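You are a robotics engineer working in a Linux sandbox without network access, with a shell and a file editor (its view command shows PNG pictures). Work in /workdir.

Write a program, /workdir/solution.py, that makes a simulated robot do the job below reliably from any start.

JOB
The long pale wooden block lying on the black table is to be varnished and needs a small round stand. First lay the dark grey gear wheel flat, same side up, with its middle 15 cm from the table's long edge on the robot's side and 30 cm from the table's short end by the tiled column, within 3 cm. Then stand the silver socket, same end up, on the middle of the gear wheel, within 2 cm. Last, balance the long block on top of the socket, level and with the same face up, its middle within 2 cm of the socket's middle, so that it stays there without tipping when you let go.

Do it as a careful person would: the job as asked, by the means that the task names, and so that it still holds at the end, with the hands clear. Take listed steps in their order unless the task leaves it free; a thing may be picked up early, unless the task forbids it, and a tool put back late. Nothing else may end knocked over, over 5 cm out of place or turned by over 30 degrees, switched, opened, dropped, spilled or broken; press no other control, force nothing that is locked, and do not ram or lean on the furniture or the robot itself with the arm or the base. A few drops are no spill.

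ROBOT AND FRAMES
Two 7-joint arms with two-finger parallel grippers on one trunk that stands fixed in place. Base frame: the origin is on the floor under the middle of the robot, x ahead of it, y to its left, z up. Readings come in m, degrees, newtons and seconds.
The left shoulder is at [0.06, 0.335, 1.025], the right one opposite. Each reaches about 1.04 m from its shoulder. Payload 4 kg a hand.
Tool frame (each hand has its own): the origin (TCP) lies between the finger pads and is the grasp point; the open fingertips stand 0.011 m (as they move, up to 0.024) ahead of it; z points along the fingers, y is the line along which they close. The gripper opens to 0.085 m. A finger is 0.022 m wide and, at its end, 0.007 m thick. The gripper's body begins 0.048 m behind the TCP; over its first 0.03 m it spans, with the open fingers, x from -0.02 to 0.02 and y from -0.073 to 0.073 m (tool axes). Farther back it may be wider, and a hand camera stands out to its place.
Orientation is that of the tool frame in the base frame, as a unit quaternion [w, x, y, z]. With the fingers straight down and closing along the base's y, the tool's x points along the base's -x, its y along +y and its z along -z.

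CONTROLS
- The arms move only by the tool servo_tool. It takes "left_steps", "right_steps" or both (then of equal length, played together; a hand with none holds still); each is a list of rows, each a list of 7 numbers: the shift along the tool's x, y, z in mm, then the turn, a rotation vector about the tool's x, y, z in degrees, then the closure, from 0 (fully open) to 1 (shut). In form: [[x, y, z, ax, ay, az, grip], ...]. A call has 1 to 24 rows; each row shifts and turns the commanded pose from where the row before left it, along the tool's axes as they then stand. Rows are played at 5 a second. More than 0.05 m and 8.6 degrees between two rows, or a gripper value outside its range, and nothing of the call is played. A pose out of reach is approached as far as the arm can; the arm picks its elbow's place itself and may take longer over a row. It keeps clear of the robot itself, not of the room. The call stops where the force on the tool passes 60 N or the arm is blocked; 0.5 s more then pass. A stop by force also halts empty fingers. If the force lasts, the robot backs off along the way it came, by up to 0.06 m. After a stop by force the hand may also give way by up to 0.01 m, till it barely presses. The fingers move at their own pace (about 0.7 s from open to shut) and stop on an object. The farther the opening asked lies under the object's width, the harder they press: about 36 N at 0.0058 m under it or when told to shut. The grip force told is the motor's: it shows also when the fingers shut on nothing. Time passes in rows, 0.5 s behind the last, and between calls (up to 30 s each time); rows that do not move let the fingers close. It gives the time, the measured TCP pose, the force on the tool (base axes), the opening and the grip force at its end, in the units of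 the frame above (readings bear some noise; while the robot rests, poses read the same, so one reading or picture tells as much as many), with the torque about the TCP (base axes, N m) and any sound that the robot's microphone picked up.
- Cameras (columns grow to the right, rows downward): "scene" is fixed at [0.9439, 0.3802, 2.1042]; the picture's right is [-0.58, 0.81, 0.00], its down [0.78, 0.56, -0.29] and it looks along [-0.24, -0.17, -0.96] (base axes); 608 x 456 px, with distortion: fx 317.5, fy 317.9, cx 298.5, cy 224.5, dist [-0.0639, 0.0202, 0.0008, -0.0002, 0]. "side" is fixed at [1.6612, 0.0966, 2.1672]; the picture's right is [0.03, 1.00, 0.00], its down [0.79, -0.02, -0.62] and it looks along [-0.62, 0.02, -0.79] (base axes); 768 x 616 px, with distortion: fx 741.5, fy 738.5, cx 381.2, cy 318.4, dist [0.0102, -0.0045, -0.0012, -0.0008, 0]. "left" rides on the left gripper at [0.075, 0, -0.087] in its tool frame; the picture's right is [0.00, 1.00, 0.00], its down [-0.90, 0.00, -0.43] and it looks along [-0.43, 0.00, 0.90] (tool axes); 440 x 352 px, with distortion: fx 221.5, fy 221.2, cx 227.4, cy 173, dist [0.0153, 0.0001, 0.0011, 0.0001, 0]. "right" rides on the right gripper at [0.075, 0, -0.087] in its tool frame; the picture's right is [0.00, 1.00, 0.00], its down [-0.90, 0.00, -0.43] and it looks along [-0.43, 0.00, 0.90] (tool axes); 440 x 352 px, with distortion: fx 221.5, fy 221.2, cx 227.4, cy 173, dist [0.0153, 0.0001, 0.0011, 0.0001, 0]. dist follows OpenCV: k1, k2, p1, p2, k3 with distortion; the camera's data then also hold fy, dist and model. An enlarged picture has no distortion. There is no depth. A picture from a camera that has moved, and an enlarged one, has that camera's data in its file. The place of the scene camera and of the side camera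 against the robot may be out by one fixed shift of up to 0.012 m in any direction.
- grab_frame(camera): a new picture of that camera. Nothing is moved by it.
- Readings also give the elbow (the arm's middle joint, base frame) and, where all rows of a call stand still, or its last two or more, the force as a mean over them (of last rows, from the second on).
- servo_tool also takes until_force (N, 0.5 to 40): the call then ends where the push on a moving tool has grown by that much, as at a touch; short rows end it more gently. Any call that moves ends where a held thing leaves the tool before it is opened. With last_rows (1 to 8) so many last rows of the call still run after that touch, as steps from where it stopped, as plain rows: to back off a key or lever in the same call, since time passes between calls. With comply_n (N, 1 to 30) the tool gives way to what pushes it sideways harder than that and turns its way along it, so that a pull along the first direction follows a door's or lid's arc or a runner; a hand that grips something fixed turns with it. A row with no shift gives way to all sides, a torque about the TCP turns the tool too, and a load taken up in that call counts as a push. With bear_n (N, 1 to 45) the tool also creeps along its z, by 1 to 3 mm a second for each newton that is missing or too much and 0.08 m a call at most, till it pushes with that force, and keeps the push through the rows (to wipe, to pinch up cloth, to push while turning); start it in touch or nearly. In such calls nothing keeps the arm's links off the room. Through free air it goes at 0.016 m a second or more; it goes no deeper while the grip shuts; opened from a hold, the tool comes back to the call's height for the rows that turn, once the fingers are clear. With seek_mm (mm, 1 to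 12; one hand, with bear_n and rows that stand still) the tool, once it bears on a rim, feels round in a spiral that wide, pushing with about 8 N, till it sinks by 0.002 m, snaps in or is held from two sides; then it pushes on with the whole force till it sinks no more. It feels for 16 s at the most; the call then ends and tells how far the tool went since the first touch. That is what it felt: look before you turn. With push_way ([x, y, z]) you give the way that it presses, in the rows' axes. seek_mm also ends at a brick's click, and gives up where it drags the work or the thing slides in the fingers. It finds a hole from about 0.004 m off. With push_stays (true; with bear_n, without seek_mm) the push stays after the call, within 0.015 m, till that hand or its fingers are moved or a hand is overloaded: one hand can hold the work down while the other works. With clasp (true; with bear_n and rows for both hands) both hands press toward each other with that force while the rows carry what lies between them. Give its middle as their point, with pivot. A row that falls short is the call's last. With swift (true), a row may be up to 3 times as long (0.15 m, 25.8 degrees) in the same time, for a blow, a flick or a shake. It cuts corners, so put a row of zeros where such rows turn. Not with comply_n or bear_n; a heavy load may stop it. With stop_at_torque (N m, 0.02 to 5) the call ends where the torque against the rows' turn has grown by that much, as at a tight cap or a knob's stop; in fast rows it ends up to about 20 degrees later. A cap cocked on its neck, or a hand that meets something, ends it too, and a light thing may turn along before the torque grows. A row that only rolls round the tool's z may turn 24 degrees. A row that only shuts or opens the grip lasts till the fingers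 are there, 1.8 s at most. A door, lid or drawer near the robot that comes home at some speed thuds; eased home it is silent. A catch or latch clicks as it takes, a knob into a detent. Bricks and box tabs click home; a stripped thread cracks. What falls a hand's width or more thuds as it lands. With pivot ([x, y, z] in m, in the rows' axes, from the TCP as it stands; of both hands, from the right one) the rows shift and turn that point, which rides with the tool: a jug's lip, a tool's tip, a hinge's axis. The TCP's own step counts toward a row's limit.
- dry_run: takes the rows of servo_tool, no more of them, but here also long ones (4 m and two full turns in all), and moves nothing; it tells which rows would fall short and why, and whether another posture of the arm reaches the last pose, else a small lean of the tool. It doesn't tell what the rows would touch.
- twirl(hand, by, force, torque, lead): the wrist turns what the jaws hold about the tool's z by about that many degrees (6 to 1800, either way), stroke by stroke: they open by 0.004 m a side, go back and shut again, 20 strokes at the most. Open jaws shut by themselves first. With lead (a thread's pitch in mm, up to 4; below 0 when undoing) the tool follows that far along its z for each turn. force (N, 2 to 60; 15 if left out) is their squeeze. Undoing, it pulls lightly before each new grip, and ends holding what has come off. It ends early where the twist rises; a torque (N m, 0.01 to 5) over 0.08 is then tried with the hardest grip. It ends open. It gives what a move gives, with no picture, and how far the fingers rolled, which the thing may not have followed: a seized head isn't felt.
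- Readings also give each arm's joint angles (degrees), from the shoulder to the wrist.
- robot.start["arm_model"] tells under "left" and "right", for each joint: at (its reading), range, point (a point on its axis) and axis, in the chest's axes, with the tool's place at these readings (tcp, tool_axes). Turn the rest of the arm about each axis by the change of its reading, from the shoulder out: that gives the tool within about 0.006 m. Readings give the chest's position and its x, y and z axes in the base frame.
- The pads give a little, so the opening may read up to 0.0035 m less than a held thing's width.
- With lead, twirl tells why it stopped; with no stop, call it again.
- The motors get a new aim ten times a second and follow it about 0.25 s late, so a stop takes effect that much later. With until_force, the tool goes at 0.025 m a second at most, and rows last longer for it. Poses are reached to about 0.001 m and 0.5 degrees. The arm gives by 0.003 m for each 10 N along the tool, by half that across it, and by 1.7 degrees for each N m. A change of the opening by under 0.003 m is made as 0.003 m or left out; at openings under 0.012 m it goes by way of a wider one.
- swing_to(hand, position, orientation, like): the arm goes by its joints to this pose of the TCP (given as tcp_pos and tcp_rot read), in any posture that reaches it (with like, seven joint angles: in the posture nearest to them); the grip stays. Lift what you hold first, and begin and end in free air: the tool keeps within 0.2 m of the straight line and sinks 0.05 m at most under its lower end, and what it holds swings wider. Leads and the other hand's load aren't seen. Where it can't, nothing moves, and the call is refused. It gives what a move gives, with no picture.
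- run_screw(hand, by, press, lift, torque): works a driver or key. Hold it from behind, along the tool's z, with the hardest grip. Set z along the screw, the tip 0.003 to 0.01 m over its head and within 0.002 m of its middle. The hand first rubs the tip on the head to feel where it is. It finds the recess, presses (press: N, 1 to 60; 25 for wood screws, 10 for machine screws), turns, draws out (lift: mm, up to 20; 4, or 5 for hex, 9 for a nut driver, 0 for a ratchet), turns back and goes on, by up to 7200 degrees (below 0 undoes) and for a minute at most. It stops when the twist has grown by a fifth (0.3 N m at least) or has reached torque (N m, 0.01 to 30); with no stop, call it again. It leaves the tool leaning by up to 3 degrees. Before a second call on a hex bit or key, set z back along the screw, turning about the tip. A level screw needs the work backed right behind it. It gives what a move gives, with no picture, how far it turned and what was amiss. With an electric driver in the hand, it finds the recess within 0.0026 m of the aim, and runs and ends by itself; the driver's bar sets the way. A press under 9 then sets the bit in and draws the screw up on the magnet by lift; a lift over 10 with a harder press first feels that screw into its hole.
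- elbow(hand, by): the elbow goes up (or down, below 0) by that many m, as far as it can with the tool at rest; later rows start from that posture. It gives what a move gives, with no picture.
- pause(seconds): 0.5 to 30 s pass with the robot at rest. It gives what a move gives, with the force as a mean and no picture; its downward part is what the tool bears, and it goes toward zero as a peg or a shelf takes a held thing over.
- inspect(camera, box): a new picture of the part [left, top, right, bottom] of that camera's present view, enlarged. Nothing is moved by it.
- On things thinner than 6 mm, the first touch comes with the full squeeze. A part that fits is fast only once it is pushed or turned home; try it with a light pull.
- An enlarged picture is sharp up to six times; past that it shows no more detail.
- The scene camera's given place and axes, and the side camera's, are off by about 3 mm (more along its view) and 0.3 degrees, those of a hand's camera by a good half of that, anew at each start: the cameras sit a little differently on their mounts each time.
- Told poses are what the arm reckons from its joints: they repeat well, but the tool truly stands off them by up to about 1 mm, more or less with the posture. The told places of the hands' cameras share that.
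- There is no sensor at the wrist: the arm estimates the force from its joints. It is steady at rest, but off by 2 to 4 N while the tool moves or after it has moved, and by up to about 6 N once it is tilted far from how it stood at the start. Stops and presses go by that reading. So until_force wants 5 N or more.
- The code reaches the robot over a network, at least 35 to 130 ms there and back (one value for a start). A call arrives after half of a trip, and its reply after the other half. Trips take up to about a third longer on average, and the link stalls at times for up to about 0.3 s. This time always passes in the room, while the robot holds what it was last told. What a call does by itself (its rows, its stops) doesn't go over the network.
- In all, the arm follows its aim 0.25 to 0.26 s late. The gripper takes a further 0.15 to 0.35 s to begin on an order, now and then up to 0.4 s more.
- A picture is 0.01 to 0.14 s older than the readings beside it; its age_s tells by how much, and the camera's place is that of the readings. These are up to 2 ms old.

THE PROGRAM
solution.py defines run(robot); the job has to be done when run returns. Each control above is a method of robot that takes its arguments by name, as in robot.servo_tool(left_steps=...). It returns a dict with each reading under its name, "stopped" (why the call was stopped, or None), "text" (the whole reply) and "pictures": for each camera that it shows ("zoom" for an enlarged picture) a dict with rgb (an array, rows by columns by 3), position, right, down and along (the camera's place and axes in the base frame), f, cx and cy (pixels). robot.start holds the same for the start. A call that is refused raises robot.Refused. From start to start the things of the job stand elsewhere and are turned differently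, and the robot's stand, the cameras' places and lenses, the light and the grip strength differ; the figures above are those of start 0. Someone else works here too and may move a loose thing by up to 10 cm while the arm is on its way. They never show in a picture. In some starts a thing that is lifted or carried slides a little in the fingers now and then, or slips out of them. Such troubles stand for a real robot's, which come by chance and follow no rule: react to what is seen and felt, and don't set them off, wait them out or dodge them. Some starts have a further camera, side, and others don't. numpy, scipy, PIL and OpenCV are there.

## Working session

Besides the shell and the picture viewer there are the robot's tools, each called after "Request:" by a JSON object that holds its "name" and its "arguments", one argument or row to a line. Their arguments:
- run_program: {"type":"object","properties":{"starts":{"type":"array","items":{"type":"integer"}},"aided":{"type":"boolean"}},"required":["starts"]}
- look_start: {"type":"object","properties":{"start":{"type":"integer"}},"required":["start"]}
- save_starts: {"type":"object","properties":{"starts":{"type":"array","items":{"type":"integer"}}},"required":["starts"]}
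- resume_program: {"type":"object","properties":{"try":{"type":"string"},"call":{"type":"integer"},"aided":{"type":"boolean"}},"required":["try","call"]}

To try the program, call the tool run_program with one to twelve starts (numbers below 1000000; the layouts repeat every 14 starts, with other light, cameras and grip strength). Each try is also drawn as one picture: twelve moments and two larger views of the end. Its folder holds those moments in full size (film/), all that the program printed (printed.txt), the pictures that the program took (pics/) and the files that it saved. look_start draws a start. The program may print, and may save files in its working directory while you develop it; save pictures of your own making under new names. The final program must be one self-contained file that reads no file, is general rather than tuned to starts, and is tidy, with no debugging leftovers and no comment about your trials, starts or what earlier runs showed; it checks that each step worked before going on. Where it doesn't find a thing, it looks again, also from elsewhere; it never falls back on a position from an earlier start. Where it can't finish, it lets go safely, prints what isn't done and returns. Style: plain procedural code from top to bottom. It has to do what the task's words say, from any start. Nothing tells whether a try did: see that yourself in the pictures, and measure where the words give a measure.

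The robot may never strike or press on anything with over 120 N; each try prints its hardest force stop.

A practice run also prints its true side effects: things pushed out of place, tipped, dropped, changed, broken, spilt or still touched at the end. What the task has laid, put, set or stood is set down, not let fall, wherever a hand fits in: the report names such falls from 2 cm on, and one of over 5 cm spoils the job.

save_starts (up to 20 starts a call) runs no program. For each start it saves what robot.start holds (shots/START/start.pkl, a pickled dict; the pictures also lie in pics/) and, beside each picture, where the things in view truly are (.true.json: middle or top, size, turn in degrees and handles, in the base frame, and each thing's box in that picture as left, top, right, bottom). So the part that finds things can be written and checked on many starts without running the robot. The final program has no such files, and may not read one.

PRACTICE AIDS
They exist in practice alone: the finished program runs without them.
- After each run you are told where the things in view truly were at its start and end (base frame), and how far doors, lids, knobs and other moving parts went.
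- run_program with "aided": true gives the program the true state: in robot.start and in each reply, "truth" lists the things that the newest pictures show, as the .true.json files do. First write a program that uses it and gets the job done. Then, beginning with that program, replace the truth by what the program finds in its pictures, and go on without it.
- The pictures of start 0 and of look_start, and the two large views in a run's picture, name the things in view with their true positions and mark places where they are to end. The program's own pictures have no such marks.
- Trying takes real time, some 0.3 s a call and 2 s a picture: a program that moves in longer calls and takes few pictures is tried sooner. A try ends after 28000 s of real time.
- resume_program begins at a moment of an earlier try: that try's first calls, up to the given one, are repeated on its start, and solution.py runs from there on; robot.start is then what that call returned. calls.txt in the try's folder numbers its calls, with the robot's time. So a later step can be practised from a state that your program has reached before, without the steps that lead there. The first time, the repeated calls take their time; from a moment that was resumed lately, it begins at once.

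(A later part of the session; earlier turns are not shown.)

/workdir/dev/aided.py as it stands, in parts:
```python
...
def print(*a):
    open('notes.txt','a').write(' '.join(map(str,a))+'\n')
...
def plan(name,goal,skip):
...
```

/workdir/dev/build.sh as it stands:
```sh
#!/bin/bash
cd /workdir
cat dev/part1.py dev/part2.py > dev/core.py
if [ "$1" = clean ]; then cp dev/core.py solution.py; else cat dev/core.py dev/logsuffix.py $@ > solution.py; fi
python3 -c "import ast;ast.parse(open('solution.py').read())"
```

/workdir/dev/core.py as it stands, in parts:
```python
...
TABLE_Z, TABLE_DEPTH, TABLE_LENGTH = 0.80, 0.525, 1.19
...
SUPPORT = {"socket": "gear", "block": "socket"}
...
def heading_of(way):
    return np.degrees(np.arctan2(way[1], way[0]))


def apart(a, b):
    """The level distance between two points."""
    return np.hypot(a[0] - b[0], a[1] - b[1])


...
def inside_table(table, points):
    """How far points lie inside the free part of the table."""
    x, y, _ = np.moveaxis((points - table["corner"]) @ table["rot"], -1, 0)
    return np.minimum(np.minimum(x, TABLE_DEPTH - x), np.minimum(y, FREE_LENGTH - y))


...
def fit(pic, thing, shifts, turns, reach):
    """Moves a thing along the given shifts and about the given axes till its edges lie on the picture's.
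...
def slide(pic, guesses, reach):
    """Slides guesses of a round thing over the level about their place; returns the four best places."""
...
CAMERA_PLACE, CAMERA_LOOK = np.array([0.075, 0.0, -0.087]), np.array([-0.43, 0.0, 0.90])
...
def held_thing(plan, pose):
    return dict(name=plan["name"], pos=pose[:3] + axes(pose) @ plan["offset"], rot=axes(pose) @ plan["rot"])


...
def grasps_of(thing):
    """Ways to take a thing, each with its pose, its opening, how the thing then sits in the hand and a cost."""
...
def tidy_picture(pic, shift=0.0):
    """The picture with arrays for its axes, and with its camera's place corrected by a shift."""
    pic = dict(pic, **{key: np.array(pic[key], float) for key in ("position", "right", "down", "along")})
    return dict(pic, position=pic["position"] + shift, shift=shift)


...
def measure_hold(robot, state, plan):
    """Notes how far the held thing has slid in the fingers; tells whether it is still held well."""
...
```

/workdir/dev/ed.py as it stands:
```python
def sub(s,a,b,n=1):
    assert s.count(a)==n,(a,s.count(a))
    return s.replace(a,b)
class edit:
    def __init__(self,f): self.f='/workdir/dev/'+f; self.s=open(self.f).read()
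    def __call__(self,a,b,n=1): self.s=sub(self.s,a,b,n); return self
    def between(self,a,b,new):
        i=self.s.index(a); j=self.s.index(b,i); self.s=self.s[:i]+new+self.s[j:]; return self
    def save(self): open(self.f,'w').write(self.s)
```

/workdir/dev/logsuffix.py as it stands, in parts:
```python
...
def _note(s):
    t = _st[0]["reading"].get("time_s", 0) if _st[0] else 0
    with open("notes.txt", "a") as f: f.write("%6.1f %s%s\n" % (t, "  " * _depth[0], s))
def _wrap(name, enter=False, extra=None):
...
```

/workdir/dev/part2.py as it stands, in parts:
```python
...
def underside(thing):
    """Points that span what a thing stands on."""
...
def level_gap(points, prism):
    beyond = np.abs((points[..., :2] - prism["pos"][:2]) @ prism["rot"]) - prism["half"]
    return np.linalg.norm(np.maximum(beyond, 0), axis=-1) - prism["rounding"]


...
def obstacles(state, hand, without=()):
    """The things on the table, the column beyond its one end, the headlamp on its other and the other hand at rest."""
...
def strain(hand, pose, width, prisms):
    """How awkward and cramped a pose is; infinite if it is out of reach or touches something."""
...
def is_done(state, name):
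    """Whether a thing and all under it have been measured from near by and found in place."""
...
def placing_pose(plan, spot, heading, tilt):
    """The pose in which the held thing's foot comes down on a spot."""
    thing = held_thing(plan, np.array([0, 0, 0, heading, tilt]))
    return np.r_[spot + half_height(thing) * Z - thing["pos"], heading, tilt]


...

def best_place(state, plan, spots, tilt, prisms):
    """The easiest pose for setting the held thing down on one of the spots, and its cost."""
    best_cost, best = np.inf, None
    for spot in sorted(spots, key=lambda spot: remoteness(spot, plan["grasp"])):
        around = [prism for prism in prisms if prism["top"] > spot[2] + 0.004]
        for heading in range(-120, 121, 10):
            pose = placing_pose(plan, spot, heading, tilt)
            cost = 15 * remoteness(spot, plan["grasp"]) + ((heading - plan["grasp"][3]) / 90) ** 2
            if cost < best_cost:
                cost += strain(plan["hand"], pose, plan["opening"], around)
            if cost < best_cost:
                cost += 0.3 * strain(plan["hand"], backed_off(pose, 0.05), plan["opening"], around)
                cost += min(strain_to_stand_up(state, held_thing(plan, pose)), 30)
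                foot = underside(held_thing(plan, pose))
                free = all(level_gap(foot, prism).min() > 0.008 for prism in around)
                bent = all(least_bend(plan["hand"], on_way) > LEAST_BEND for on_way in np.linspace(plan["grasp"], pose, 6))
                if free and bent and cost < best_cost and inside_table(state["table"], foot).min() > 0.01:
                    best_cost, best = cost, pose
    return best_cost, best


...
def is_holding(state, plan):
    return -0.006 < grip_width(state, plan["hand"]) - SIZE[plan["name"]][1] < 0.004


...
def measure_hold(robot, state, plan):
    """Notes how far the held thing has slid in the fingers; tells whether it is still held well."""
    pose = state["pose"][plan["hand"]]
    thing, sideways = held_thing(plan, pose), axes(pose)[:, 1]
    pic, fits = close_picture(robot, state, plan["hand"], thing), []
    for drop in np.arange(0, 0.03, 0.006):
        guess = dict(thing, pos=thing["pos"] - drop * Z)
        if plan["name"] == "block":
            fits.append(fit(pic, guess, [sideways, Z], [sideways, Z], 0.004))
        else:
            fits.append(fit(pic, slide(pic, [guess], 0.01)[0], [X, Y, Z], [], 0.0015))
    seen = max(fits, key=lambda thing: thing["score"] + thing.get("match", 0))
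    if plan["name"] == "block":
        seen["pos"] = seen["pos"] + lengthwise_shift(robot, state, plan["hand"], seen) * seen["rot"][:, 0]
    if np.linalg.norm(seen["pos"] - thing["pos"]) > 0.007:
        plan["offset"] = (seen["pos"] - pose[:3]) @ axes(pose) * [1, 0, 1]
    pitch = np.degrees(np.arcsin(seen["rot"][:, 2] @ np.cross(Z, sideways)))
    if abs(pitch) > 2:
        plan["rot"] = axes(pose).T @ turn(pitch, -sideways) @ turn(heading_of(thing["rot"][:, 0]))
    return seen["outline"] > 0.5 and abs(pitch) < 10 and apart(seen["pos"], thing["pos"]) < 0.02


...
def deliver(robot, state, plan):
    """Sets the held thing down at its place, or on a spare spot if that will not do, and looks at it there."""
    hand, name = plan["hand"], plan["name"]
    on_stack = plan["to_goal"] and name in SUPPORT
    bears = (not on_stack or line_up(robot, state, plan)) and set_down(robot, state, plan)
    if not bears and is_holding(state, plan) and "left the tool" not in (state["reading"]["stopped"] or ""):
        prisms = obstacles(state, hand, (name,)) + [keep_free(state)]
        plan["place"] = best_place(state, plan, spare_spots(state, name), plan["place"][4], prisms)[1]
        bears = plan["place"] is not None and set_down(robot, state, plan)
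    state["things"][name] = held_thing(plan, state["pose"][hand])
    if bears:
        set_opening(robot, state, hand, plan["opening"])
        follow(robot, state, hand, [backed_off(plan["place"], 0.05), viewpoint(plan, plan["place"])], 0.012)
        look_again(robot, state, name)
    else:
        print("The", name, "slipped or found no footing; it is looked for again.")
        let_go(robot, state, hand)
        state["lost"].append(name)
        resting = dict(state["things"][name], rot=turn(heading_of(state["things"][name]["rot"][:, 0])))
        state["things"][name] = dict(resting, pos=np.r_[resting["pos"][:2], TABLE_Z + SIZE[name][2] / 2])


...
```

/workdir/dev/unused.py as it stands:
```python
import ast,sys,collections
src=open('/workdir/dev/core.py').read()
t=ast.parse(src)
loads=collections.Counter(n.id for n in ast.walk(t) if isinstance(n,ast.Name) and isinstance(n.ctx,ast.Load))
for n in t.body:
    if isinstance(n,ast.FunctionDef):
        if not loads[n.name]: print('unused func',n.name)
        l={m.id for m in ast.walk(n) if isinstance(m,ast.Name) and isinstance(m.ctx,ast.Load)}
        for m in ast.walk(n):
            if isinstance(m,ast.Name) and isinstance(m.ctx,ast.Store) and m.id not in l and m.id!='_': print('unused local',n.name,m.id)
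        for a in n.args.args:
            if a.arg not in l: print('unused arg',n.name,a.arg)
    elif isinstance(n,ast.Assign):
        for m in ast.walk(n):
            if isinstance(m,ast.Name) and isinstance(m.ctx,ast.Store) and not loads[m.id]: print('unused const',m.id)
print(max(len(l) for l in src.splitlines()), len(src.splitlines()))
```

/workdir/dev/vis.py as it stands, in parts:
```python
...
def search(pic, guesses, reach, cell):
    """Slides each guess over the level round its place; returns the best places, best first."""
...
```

View /workdir/runs/027_start290/film.png

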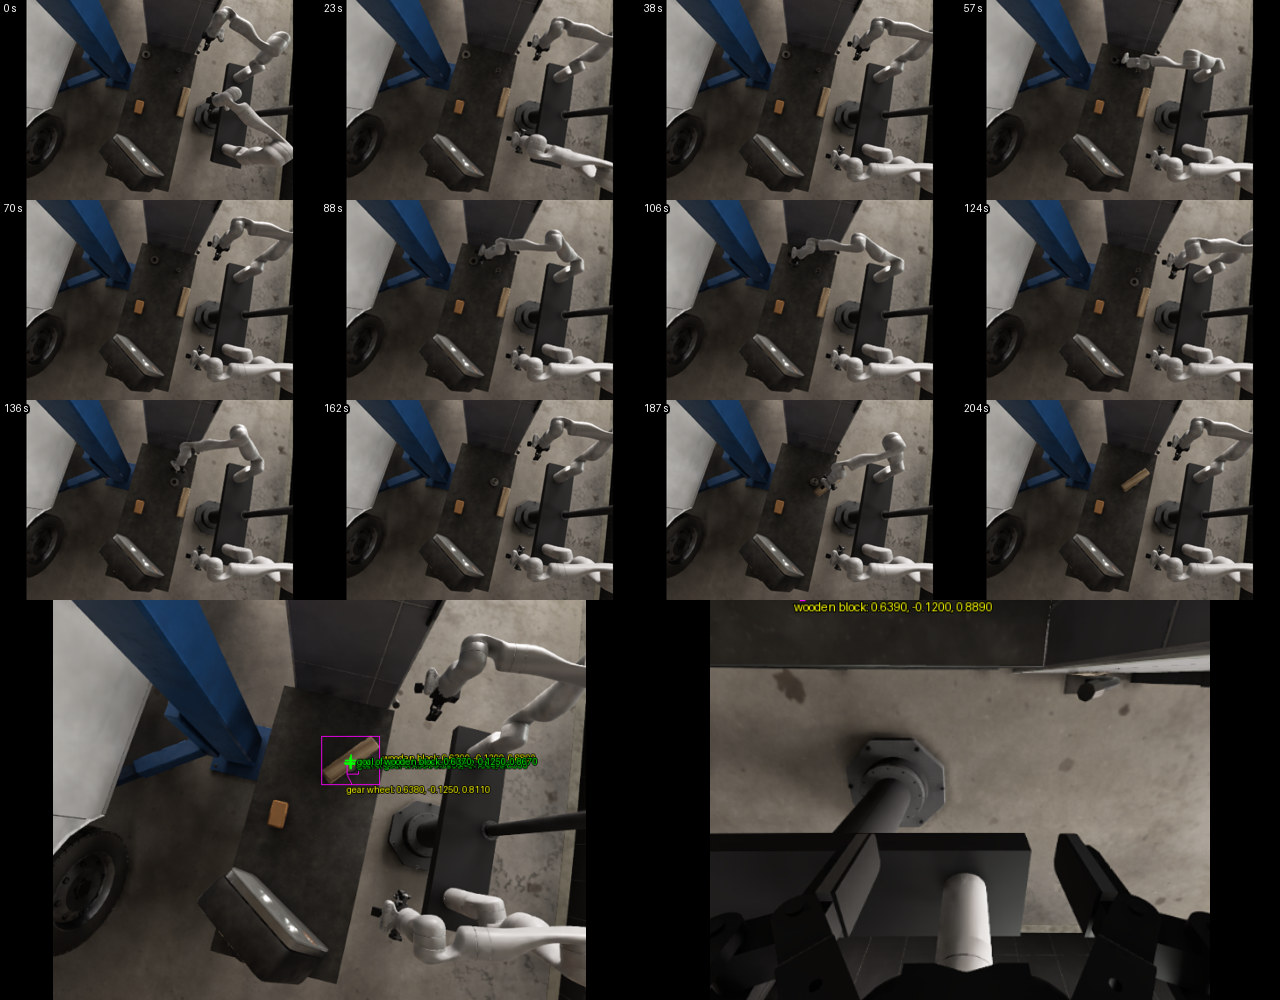

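View /workdir/runs/028_start299/film.png

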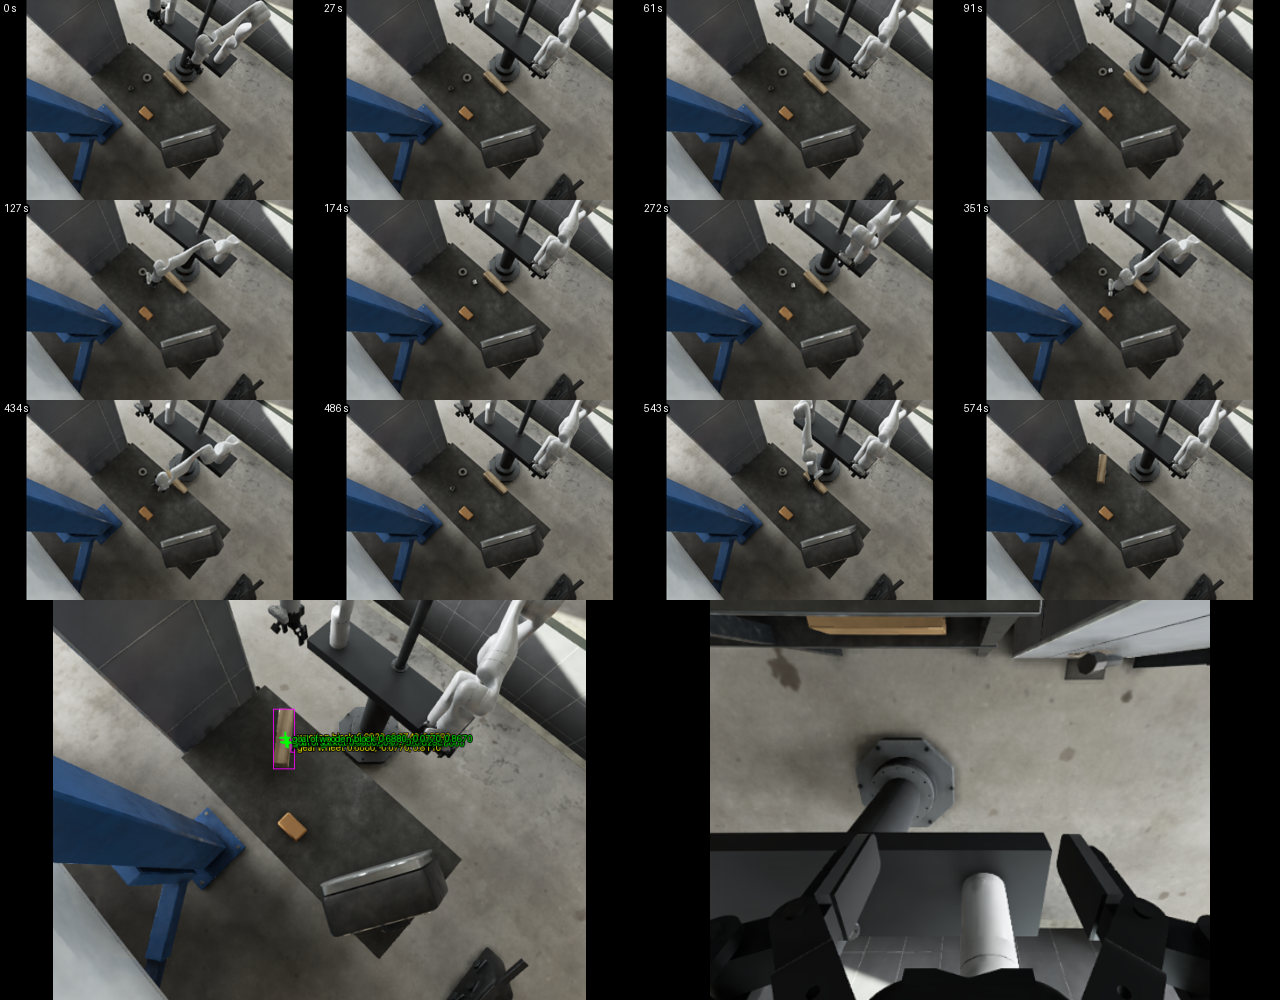

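```bash
cd /workdir; md5sum solution.py; cat runs/028_start299/printed.txt; ls runs/028_start299/pics | grep png | tr '\n' ' '; echo; cat dev/mont.py dev/tile.py | head -50
```

```text
2377bb5e4368cb8ec18a4665efd7e75a  solution.py
The socket slipped or found no footing; it is looked for again.
The socket slipped or found no footing; it is looked for again.
The socket slipped or found no footing; it is looked for again.
The socket slipped or found no footing; it is looked for again.
Done: the gear wheel laid at its place
Done: the socket stood on the gear wheel
Done: the long block balanced on the socket
000_left.png 000_right.png 000_scene.png 000_side.png 011_scene.png 012_side.png 014_right.png 018_scene.png 019_zoom.png 020_zoom.png 021_zoom.png 024_right.png 025_zoom.png 027_right.png 029_right.png 030_zoom.png 033_right.png 034_zoom.png 036_right.png 038_right.png 046_right.png 047_zoom.png 051_scene.png 052_zoom.png 053_side.png 054_zoom.png 055_scene.png 056_zoom.png 057_zoom.png 060_right.png 061_zoom.png 063_right.png 064_zoom.png 066_right.png 067_zoom.png 073_right.png 074_zoom.png 075_right.png 076_zoom.png 089_scene.png 090_zoom.png 091_zoom.png 092_zoom.png 093_zoom.png 094_zoom.png 095_zoom.png 096_zoom.png 097_zoom.png 098_zoom.png 102_left.png 103_zoom.png 106_left.png 107_zoom.png 109_left.png 110_zoom.png 119_left.png 120_zoom.png 123_scene.png 124_zoom.png 125_zoom.png 126_zoom.png 128_left.png 129_zoom.png 132_left.png 133_zoom.png 135_left.png 136_zoom.png 138_left.png 139_zoom.png 147_left.png 148_zoom.png 151_scene.png 152_zoom.png 153_zoom.png 155_left.png 156_zoom.png 160_left.png 161_zoom.png 163_left.png 164_zoom.png 167_left.png 168_zoom.png 177_scene.png 178_zoom.png 179_zoom.png 180_zoom.png 181_zoom.png 182_zoom.png 183_zoom.png 184_zoom.png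 185_zoom.png 186_zoom.png 189_left.png 190_zoom.png 192_left.png 193_zoom.png 196_left.png 197_zoom.png 199_left.png 200_zoom.png 207_left.png 208_zoom.png 215_scene.png 216_zoom.png 217_zoom.png 220_left.png 221_zoom.png 225_left.png 226_zoom.png 229_left.png 230_zoom.png 234_left.png 235_zoom.png 237_left.png 238_zoom.png 240_left.png 241_zoom.png 250_scene.png 251_zoom.png 252_zoom.png 253_zoom.png 254_zoom.png 255_zoom.png 256_zoom.png 257_zoom.png 258_zoom.png 259_zoom.png 261_left.png 262_zoom.png 265_left.png 266_zoom.png 268_left.png 269_zoom.png 275_left.png 276_zoom.png 280_scene.png 281_zoom.png 282_zoom.png 284_left.png 285_zoom.png 287_left.png 288_zoom.png 290_left.png 291_zoom.png 299_left.png 300_zoom.png 306_scene.png 307_zoom.png 308_zoom.png 310_left.png 311_zoom.png 313_left.png 314_zoom.png 316_left.png 317_zoom.png 325_left.png 326_zoom.png 329_scene.png 330_zoom.png 331_zoom.png 333_left.png 334_zoom.png 336_left.png 337_zoom.png 339_left.png 340_zoom.png 357_scene.png 358_zoom.png 359_zoom.png 361_right.png 362_zoom.png 364_right.png 365_zoom.png 367_right.png 368_zoom.png 372_right.png 373_zoom.png 374_right.png 375_zoom.png 381_right.png 382_zoom.png 388_scene.png 389_zoom.png 390_zoom.png 392_right.png 394_right.png 396_right.png 397_scene.png 398_zoom.png 402_right.png 403_zoom.png 404_right.png 405_scene.png 406_zoom.png 411_right.png 414_scene.png 
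import pickle,cv2,numpy as np,sys
def mont(cam,ids,name,cols=3,sc=1.0):
    ims=[]
    for i in ids:
        s=pickle.load(open(f'shots/{i}/start.pkl','rb'))
        if cam not in s['pictures']: continue
        im=s['pictures'][cam]['rgb'][:,:,::-1].copy()
        im=cv2.resize(im,None,fx=sc,fy=sc,interpolation=cv2.INTER_AREA)
        cv2.putText(im,str(i),(5,20),0,0.7,(0,255,255),2)
        ims.append(im)
    while len(ims)%cols: ims.append(ims[0]*0)
    cv2.imwrite(name,np.vstack([np.hstack(ims[k:k+cols]) for k in range(0,len(ims),cols)]))
mont('scene',range(0,9),'dev/out/m_scene0.png')
mont('scene',range(9,18),'dev/out/m_scene1.png')
mont('side',range(0,9),'dev/out/m_side0.png',sc=0.8)
mont('side',range(9,18),'dev/out/m_side1.png',sc=0.8)
import sys,cv2,numpy as np
# tile.py out cols width files...
out,cols,w=sys.argv[1],int(sys.argv[2]),int(sys.argv[3])
ims=[]
for f in sys.argv[4:]:
    im=cv2.imread(f); im=cv2.resize(im,(w,int(w*im.shape[0]/im.shape[1])),interpolation=cv2.INTER_AREA if w<im.shape[1] else cv2.INTER_CUBIC)
    cv2.putText(im,f.split('/')[-1][:-4],(3,12),0,0.4,(0,255,255),1); ims.append(im)
h=max(i.shape[0] for i in ims)
ims=[np.pad(i,((0,h-i.shape[0]),(0,0),(0,0))) for i in ims]
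while len(ims)%cols: ims.append(ims[0]*0)
cv2.imwrite(out,np.vstack([np.hstack(ims[k:k+cols]) for k in range(0,len(ims),cols)]))
```

```bash
cd /workdir/runs/028_start299/pics && python3 ../../../dev/tile.py ../../../dev/out/s299a.png 7 200 $(for n in 061 064 067 074 076 103 107 110 120 129 133 136 139 148 156 161 164 168 190 193 197 200 208 221 226 230 235 238 241 262 266 269 276 285 288 291 300 311 314 317 326 334 337 340 362 365 368 375 382; do echo ${n}_zoom.png; done); sed -n 60,92p ../calls.txt | tr '\n' ';'
```

```text
60 81.4 s servo_tool;61 81.5 s grab_frame;62 81.5 s inspect;63 81.6 s grab_frame;64 81.7 s inspect;65 83.5 s servo_tool;66 84.3 s servo_tool;67 85.6 s servo_tool;68 87.2 s servo_tool;69 88.1 s servo_tool;70 90.8 s servo_tool;71 92.5 s servo_tool;72 93.9 s swing_to;73 96.2 s servo_tool;74 96.2 s grab_frame;75 96.3 s inspect;76 96.4 s inspect;77 96.5 s inspect;78 97.6 s inspect;79 98.7 s inspect;80 99.7 s inspect;81 100.4 s inspect;82 101.2 s inspect;83 102.0 s inspect;84 112.1 s servo_tool;85 112.2 s grab_frame;86 112.2 s inspect;87 118.2 s servo_tool;88 118.3 s grab_frame;89 118.3 s inspect;90 120.9 s servo_tool;91 121.0 s grab_frame;92 121.0 s inspect;
```

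View /workdir/dev/out/s299a.png

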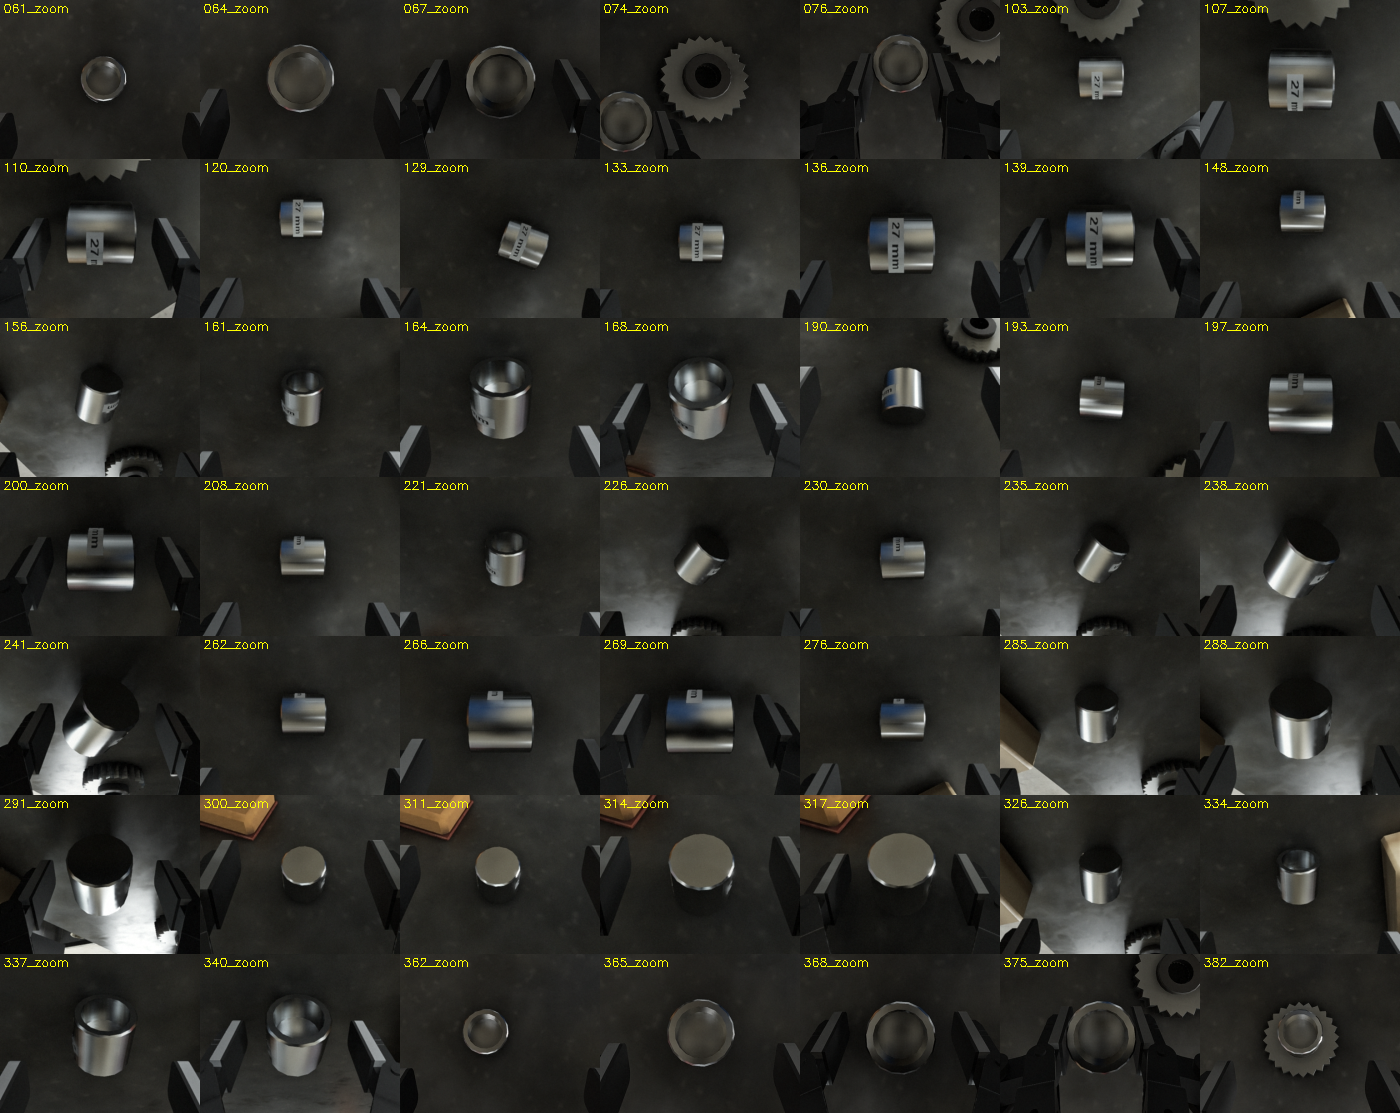

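```bash
cd /workdir && cp solution.py dev/solution_v7_clean.py && dev/build.sh && echo built
```

```text
built
```

Request:
{"name": "run_program", "arguments": {
  "starts": [299]
}}

```text
start 299: the program ran to its end; ended at 135 s after 94 calls; force stops 0; side effects: none; picture: runs/029_start299/film.png
truly, at the start (base frame, m): gear wheel middle [0.7, -0.01, 0.811], turned -93.0 degrees; far black table top top [0.797, 0.215, 0.8], turned 0.0 degrees; socket middle [0.87, -0.036, 0.819], turned -140.0 degrees; wooden block middle [0.563, 0.202, 0.825], turned 88.0 degrees
truly, at the end (base frame, m): gear wheel middle [0.688, -0.077, 0.811], turned -103.0 degrees; far black table top top [0.797, 0.215, 0.8], turned 0.0 degrees; socket middle [0.687, -0.077, 0.845], turned -174.0 degrees; wooden block middle [0.687, -0.077, 0.889], turned 40.0 degrees
Done: the gear wheel laid at its place
Done: the socket stood on the gear wheel
Done: the long block balanced on the socket
```

```bash
cd /workdir/runs/028_start299/pics && python3 ../../../dev/tile.py ../../../dev/out/s299b.png 3 440 066_right.png 073_right.png 075_right.png 076_zoom.png 374_right.png 375_zoom.png; cat 075_right.json | head -c 900; echo; sed -n 48,66p ../calls.txt | tr '\n' ';'; cat /workdir/dev/exp5.py
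```

```text
{"position": [0.6597, -0.0006, 0.9911], "right": [-0.1689, -0.9857, -0.0016], "down": [-0.9723, 0.1669, -0.164], "along": [0.1618, -0.0262, -0.9865], "f": 221.5, "cx": 227.4, "cy": 173.0, "fy": 221.2, "dist": [0.0153, 0.0001, 0.0011, 0.0001, 0], "model": "radial", "age_s": 0.131}
48 61.5 s inspect;49 66.4 s servo_tool;50 66.4 s grab_frame;51 66.5 s inspect;52 68.3 s servo_tool;53 68.3 s grab_frame;54 68.4 s inspect;55 71.2 s servo_tool;56 71.2 s grab_frame;57 71.3 s inspect;58 73.2 s servo_tool;59 79.1 s servo_tool;60 81.4 s servo_tool;61 81.5 s grab_frame;62 81.5 s inspect;63 81.6 s grab_frame;64 81.7 s inspect;65 83.5 s servo_tool;66 84.3 s servo_tool;

# practice only: lay the socket on its side once, and hide the side camera
_deliver = deliver
_tipped = []
def deliver(robot, state, plan):
    if plan["name"] != "socket" or _tipped:
        return _deliver(robot, state, plan)
    _tipped.append(1)
    hand = plan["hand"]; rng = np.random.default_rng(int(abs(robot.start["left_tcp_pos"][1]) * 1e4))
    gear = state["things"]["gear"]["pos"]
    prisms = obstacles(state, hand, ("socket",))
    best = None
    for k in range(4000):
        spot = np.r_[gear[:2] + rng.uniform(-0.13, 0.13, 2), TABLE_Z + 0.036]
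        pose = np.r_[spot, rng.uniform(-70, 70), plan["grasp"][4] + (55 if plan["grasp"][4] < 15 else -55)]
        if apart(spot, gear) > 0.085 and inside_table(state["table"], spot) > 0.09 and strain(hand, pose, 0.085, prisms) < 30:
            best = pose; break
    _note("TIP %s" % _fmt(best))
    if best is None: return _deliver(robot, state, plan)
    here = state["pose"][hand]
    follow(robot, state, hand, [within_reach(hand, shifted(here, 0.09 * Z)), shifted(best, 0.08 * Z), best], 0.015)
    set_opening(robot, state, hand, 0.085)
    follow(robot, state, hand, [shifted(best, 0.09 * Z)], 0.015)
    state["things"]["socket"] = dict(name="socket", pos=np.r_[best[:2], TABLE_Z + 0.019], rot=np.eye(3))
_run0 = _run
def _run(robot):
    _tipped.clear()
    robot.start = dict(robot.start, pictures={k: v for k, v in robot.start["pictures"].items() if k != "side"})
    _run0(robot)
```

View /workdir/dev/out/s299b.png

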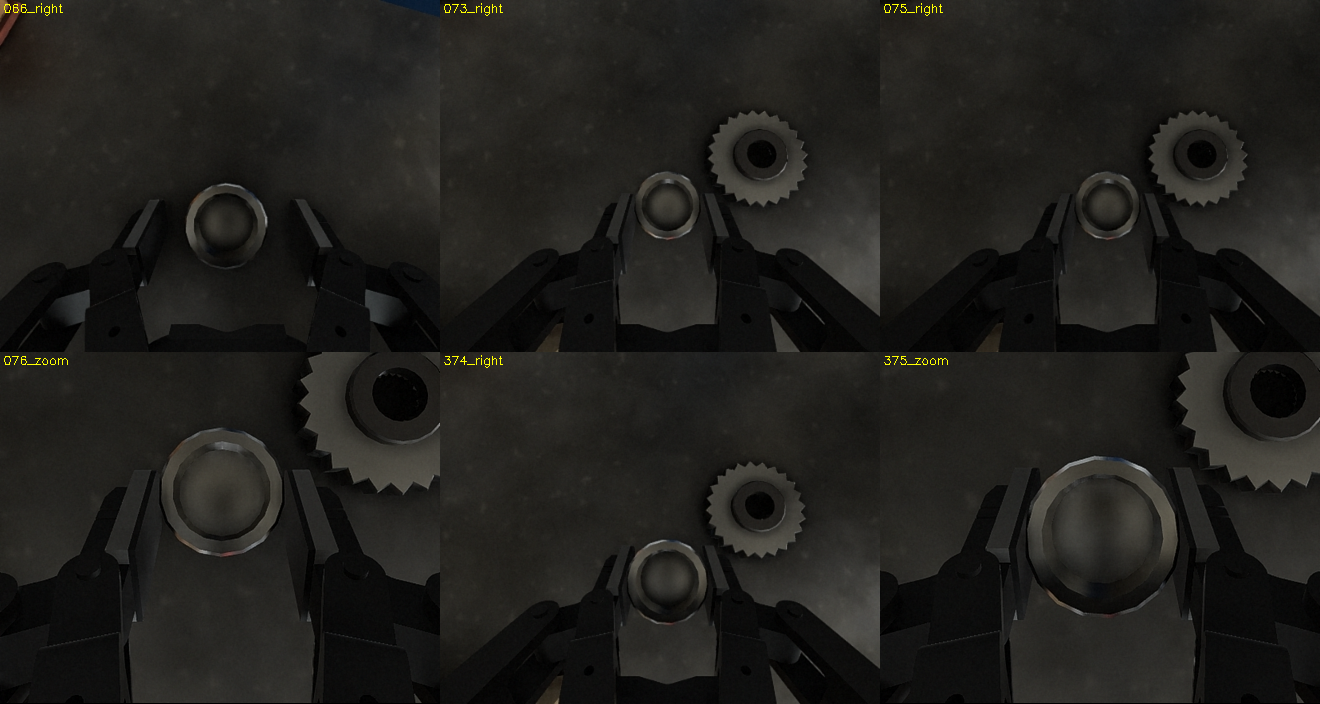

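```bash
cd /workdir && cp dev/solution_v7_clean.py solution.py && python3 dev/chk.py 023 | cut -c1-420; sed -n 128,146p runs/028_start299/calls.txt | tr '\n' ';'; echo; cat > dev/hold299.py <<'EOF'
import sys,json,cv2,numpy as np
sys.path.insert(0,'/workdir/dev')
from core import *
P='/workdir/runs/028_start299/pics/'
def load(n):
    d=json.load(open(P+n+'.json')); d['rgb']=cv2.imread(P+n+'.png')[:,:,::-1].copy(); return tidy_picture(d)
def pose_of(p):
    y=p['right']; z=-0.43*p['down']+0.90*p['along']; z/=np.linalg.norm(z); x=np.cross(y,z)
    tcp=p['position']-np.c_[x,y,z]@CAMERA_PLACE
    return np.r_[tcp,heading_of(y)+90,np.degrees(np.arctan2(x[2],-z[2]))]
for full,zoom in (('075_right','076_zoom'),('374_right','375_zoom')):
    pose=pose_of(load(full)); pic=load(zoom)
    way=min((w for w in grasps_of(dict(name='socket',pos=np.array([0.87,-0.036,0.819]),rot=np.eye(3))) if w['opening']==0.068),key=lambda w:np.abs(w['grasp'][3:]-pose[3:]).sum())
    thing=held_thing(way,pose); print(full,pose.round(3),thing['pos'].round(4))
    for drop in np.arange(0,0.04,0.006):
        g=dict(thing,pos=thing['pos']-drop*Z); s=fit(pic,slide(pic,[g],0.01)[0],[X,Y,Z],[],0.0015)
        print('  %.3f'%drop,(s['pos']-thing['pos']).round(4),'outline %.2f score %.2f match %.2f'%(s['outline'],s['score'],s['match']))
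EOF
python3 dev/hold299.py
```

```text
023_start128 right gear |left socket |right socket |right block |160.1 line_up!|right block 
023_start130 right gear |48.5 SLIP|54.5 set_down!|right gear |left socket |106.9 SLIP|right socket |153.1 lost!|153.1 line_up!|185.7 pick_up!|left socket |202.0 SLIP|206.4 line_up!|right socket |right block 
023_start131 right gear |39.4 SLIP|43.5 set_down!|44.2 SLIP|right gear |64.7 SLIP|68.5 set_down!|69.3 SLIP|83.0 pick_up!|right socket |right socket SPARE|145.2 SLIP|149.1 set_down!|right socket SPARE|left socket SPARE|left socket SPARE|right socket |right block 
023_start132 37.2 close_in!|right gear |right socket |right socket SPARE|right socket SPARE|right socket |left block 
023_start138 right gear |left socket |right socket SPARE|161.1 close_in!|left socket SPARE|left socket SPARE|left socket |left block 
023_start141 right gear |right socket |right socket SPARE|left socket |left block 
128 174.1 s grab_frame;129 174.2 s inspect;130 174.3 s inspect;131 180.1 s servo_tool;132 180.2 s grab_frame;133 180.3 s inspect;134 186.7 s servo_tool;135 191.2 s servo_tool;136 191.3 s grab_frame;137 191.3 s inspect;138 194.6 s servo_tool;139 194.7 s grab_frame;140 194.7 s inspect;141 197.5 s servo_tool;142 197.6 s grab_frame;143 197.7 s inspect;144 200.0 s servo_tool;145 205.3 s servo_tool;146 206.1 s servo_tool;
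075_right [ 6.4800e-01  2.0000e-03  8.7700e-01 -9.7230e+00  3.4974e+01] [6.529e-01 7.000e-04 8.656e-01]
  0.000 [ 0.0073 -0.0018 -0.0041] outline 0.60 score 0.74 match 0.55
  0.006 [ 0.0071 -0.001  -0.0057] outline 0.60 score 0.76 match 0.56
  0.012 [ 0.0102  0.0008 -0.0108] outline 0.70 score 0.74 match 0.67
  0.018 [ 0.01   -0.0015 -0.0205] outline 0.99 score 0.97 match 0.79
  0.024 [ 0.01   -0.0015 -0.0205] outline 0.99 score 0.97 match 0.73
  0.030 [ 0.0088 -0.0013 -0.0287] outline 0.71 score 0.77 match 0.69
  0.036 [ 0.008  -0.0023 -0.0357] outline 0.85 score 0.80 match 0.67
374_right [ 0.648  0.     0.876 -9.852 34.973] [ 6.523e-01 -4.000e-04  8.648e-01]
  0.000 [-0.0013  0.0006 -0.0007] outline 1.00 score 0.86 match 0.66
  0.006 [-0.0001  0.0003 -0.0095] outline 0.81 score 0.80 match 0.58
  0.012 [-0.0001  0.0003 -0.0097] outline 0.79 score 0.79 match 0.56
  0.018 [-0.0008 -0.0012 -0.0156] outline 0.64 score 0.71 match 0.51
  0.024 [ 0.0011 -0.0006 -0.0239] outline 0.66 score 0.64 match 0.49
  0.030 [ 0.0013 -0.0016 -0.029 ] outline 0.72 score 0.62 match 0.51
  0.036 [ 0.001  -0.0009 -0.0331] outline 0.63 score 0.61 match 0.50
```

```bash
cd /workdir && cat > dev/slides.py <<'EOF'
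import glob,re,numpy as np
def off(l):
    m=re.search(r'off=\[([^\]]*)\]',l); return np.array([float(x) if x not in('','-') else 0 for x in m.group(1).split()]) if m else None
n=0
for R in sorted(glob.glob('/workdir/runs/0[12]*/notes.txt')):
    if R.split('/')[-2][:3] not in('018','020','024','025','026','023','014'): continue
    L=open(R).read().split('\n'); last=None
    for i,l in enumerate(L):
        if '> measure_hold(' in l: last=off(l); name=l.split('plan(')[1].split()[1]
        if '< measure_hold' in l:
            n+=1; d=off(l)-last
            if np.linalg.norm(d)>0 or 'False' in l[:50]:
                nxt=[x.strip()[7:].strip()[:22] for x in L[i:i+25] if '< set_down' in x][:1]
                print(R.split('/')[-2],name,l.split('=')[1].split()[0],d.round(4),nxt)
print(n)
EOF
python3 dev/slides.py
```

```text
014_start127 block True [-0.0078  0.     -0.0018] ['< set_down() = True  [']
014_start129 block True [-0.0079  0.     -0.0067] ['< set_down() = True  [']
014_start130 block True [0.0018 0.     0.0256] ['< set_down() = True  [']
014_start131 block True [-0.0019  0.      0.0225] ['< set_down() = True  [']
014_start133 block True [-0.0253  0.      0.0112] ['< set_down() = True  [']
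018_start133 block True [-0.0102  0.     -0.0082] ['< set_down() = True  [']
018_start133 block True [-0.011   0.     -0.0049] ['< set_down() = True  [']
018_start134 block True [-0.0039 -0.     -0.0068] ['< set_down() = True  [']
018_start135 socket True [-0.0052  0.      0.0093] ['< set_down() = True  [']
018_start140 block True [-0.0068  0.      0.0051] ['< set_down() = True  [']
020_start144 socket True [-0.0115  0.      0.0088] ['< set_down() = True  [']
020_start144 block True [-0.0045  0.      0.0054] ['< set_down() = True  [']
023_start128 block False [ 0.0085 -0.      0.0253] ['< set_down() = True  [']
023_start128 block True [-0.0046  0.      0.0094] ['< set_down() = True  [']
023_start131 socket True [-0.0068  0.      0.0236] ['< set_down() = True  [']
024_start159 block True [-0.001   0.      0.0202] ['< set_down() = True  [']
024_start160 block True [-0.0126  0.      0.0163] ['< set_down() = True  [']
024_start163 block True [-0.0088  0.      0.0009] ['< set_down() = True  [']
024_start165 block True [-0.0008  0.      0.0079] ['< set_down() = True  [']
025_start176 block True [-0.0024  0.      0.0259] ['< set_down() = True  [']
025_start178 block True [-0.006   0.      0.0093] ['< set_down() = True  [']
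026_start12032 socket True [ 0.0022 -0.      0.0114] ['< set_down() = True  [']
026_start2002 socket True [-0.0088  0.      0.0269] ['< set_down() = True  [']
026_start3005 socket True [-0.0088  0.      0.023 ] ['< set_down() = True  [']
026_start3005 block True [-0.023   0.      0.0109] ['< set_down() = True  [']
026_start4008 block True [-0.0046  0.      0.0064] ['< set_down() = True  [']
026_start7017 block True [-0.0114  0.      0.0151] ['< set_down() = True  [']
157
```

```bash
cd /workdir/dev && python3 - <<'EOF'
from ed import *
e=edit('part2.py')
e('''def best_place(state, plan, spots, tilt, prisms):
''','''def has_room(state, thing, prisms):
    """Whether a thing's foot lies over the table and clear of the obstacles."""
    foot = underside(thing)
    return inside_table(state["table"], foot).min() > 0.01 and all(level_gap(foot, prism).min() > 0.008 for prism in prisms)


def best_place(state, plan, spots, tilt, prisms):
''')
e('''                foot = underside(held_thing(plan, pose))
                free = all(level_gap(foot, prism).min() > 0.008 for prism in around)
''','')
e('''                if free and bent and cost < best_cost and inside_table(state["table"], foot).min() > 0.01:
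''','''                if bent and cost < best_cost and has_room(state, held_thing(plan, pose), around):
''')
e('''    if np.linalg.norm(seen["pos"] - thing["pos"]) > 0.007:
''','''    slid = seen["pos"] - thing["pos"]
    if np.linalg.norm(slid) > 0.007:
''')
e('''abs(pitch) < 10 and apart(seen["pos"], thing["pos"]) < 0.02
''','''abs(pitch) < 10 and np.linalg.norm(slid[:2]) < 0.02 and slid[2] > -0.016
''')
e('''def deliver(robot, state, plan):
    """Sets the held thing down at its place, or on a spare spot if that will not do, and looks at it there."""
''','''def can_lower_here(state, plan):
    """Whether the held thing and the hand have room on the table right below."""
    hand, pose = plan["hand"], state["pose"][plan["hand"]]
    thing, prisms = held_thing(plan, pose), obstacles(state, hand, (plan["name"],))
    lowered = placing_pose(plan, np.r_[thing["pos"][:2], TABLE_Z], *pose[3:])
    return has_room(state, thing, prisms) and strain(hand, lowered, plan["opening"], prisms) < np.inf


def deliver(robot, state, plan):
    """Sets the held thing down at its place and looks at it there.

    If that will not do, it goes onto the table to be taken anew: right below if the stack is in order, else on a spare spot.
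    """
''')
e('''    if not bears and is_holding(state, plan) and "left the tool" not in (state["reading"]["stopped"] or ""):
''','''    still_held = not bears and is_holding(state, plan) and "left the tool" not in (state["reading"]["stopped"] or "")
    if still_held and not (on_stack and is_done(state, SUPPORT[name]) and can_lower_here(state, plan)):
''')
e.save()
EOF
cat > exp6.py <<'EOF'

# practice only: the first hold of the socket and of the block count as poor
_mh = measure_hold
_once = set()
def measure_hold(robot, state, plan):
    r = _mh(robot, state, plan)
    if plan["name"] in _once: return r
    _once.add(plan["name"]); _note("DRILL poor hold")
    return False
_wrap("can_lower_here")
_run0 = _run
def _run(robot):
    _once.clear()
    _run0(robot)
EOF
cd /workdir && dev/build.sh dev/exp6.py && python3 dev/unused.py && diff dev/part2_v7.py dev/part2.py
```

```text
unused local slide total
unused local slide total
unused local slide total
unused func run
132 1372
242a243,248
> def has_room(state, thing, prisms):
>     """Whether a thing's foot lies over the table and clear of the obstacles."""
>     foot = underside(thing)
>     return inside_table(state["table"], foot).min() > 0.01 and all(level_gap(foot, prism).min() > 0.008 for prism in prisms)
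> 
> 
256,257d261
<                 foot = underside(held_thing(plan, pose))
<                 free = all(level_gap(foot, prism).min() > 0.008 for prism in around)
259c263
<                 if free and bent and cost < best_cost and inside_table(state["table"], foot).min() > 0.01:
---
>                 if bent and cost < best_cost and has_room(state, held_thing(plan, pose), around):
758c762,763
<     if np.linalg.norm(seen["pos"] - thing["pos"]) > 0.007:
---
>     slid = seen["pos"] - thing["pos"]
>     if np.linalg.norm(slid) > 0.007:
763c768
<     return seen["outline"] > 0.5 and abs(pitch) < 10 and apart(seen["pos"], thing["pos"]) < 0.02
---
>     return seen["outline"] > 0.5 and abs(pitch) < 10 and np.linalg.norm(slid[:2]) < 0.02 and slid[2] > -0.016
812a818,825
> def can_lower_here(state, plan):
>     """Whether the held thing and the hand have room on the table right below."""
>     hand, pose = plan["hand"], state["pose"][plan["hand"]]
>     thing, prisms = held_thing(plan, pose), obstacles(state, hand, (plan["name"],))
>     lowered = placing_pose(plan, np.r_[thing["pos"][:2], TABLE_Z], *pose[3:])
>     return has_room(state, thing, prisms) and strain(hand, lowered, plan["opening"], prisms) < np.inf
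> 
> 
814c827,830
<     """Sets the held thing down at its place, or on a spare spot if that will not do, and looks at it there."""
---
>     """Sets the held thing down at its place and looks at it there.
> 
>     If that will not do, it goes onto the table to be taken anew: right below if the stack is in order, else on a spare spot.
>     """
818c834,835
<     if not bears and is_holding(state, plan) and "left the tool" not in (state["reading"]["stopped"] or ""):
---
>     still_held = not bears and is_holding(state, plan) and "left the tool" not in (state["reading"]["stopped"] or "")
>     if still_held and not (on_stack and is_done(state, SUPPORT[name]) and can_lower_here(state, plan)):
```

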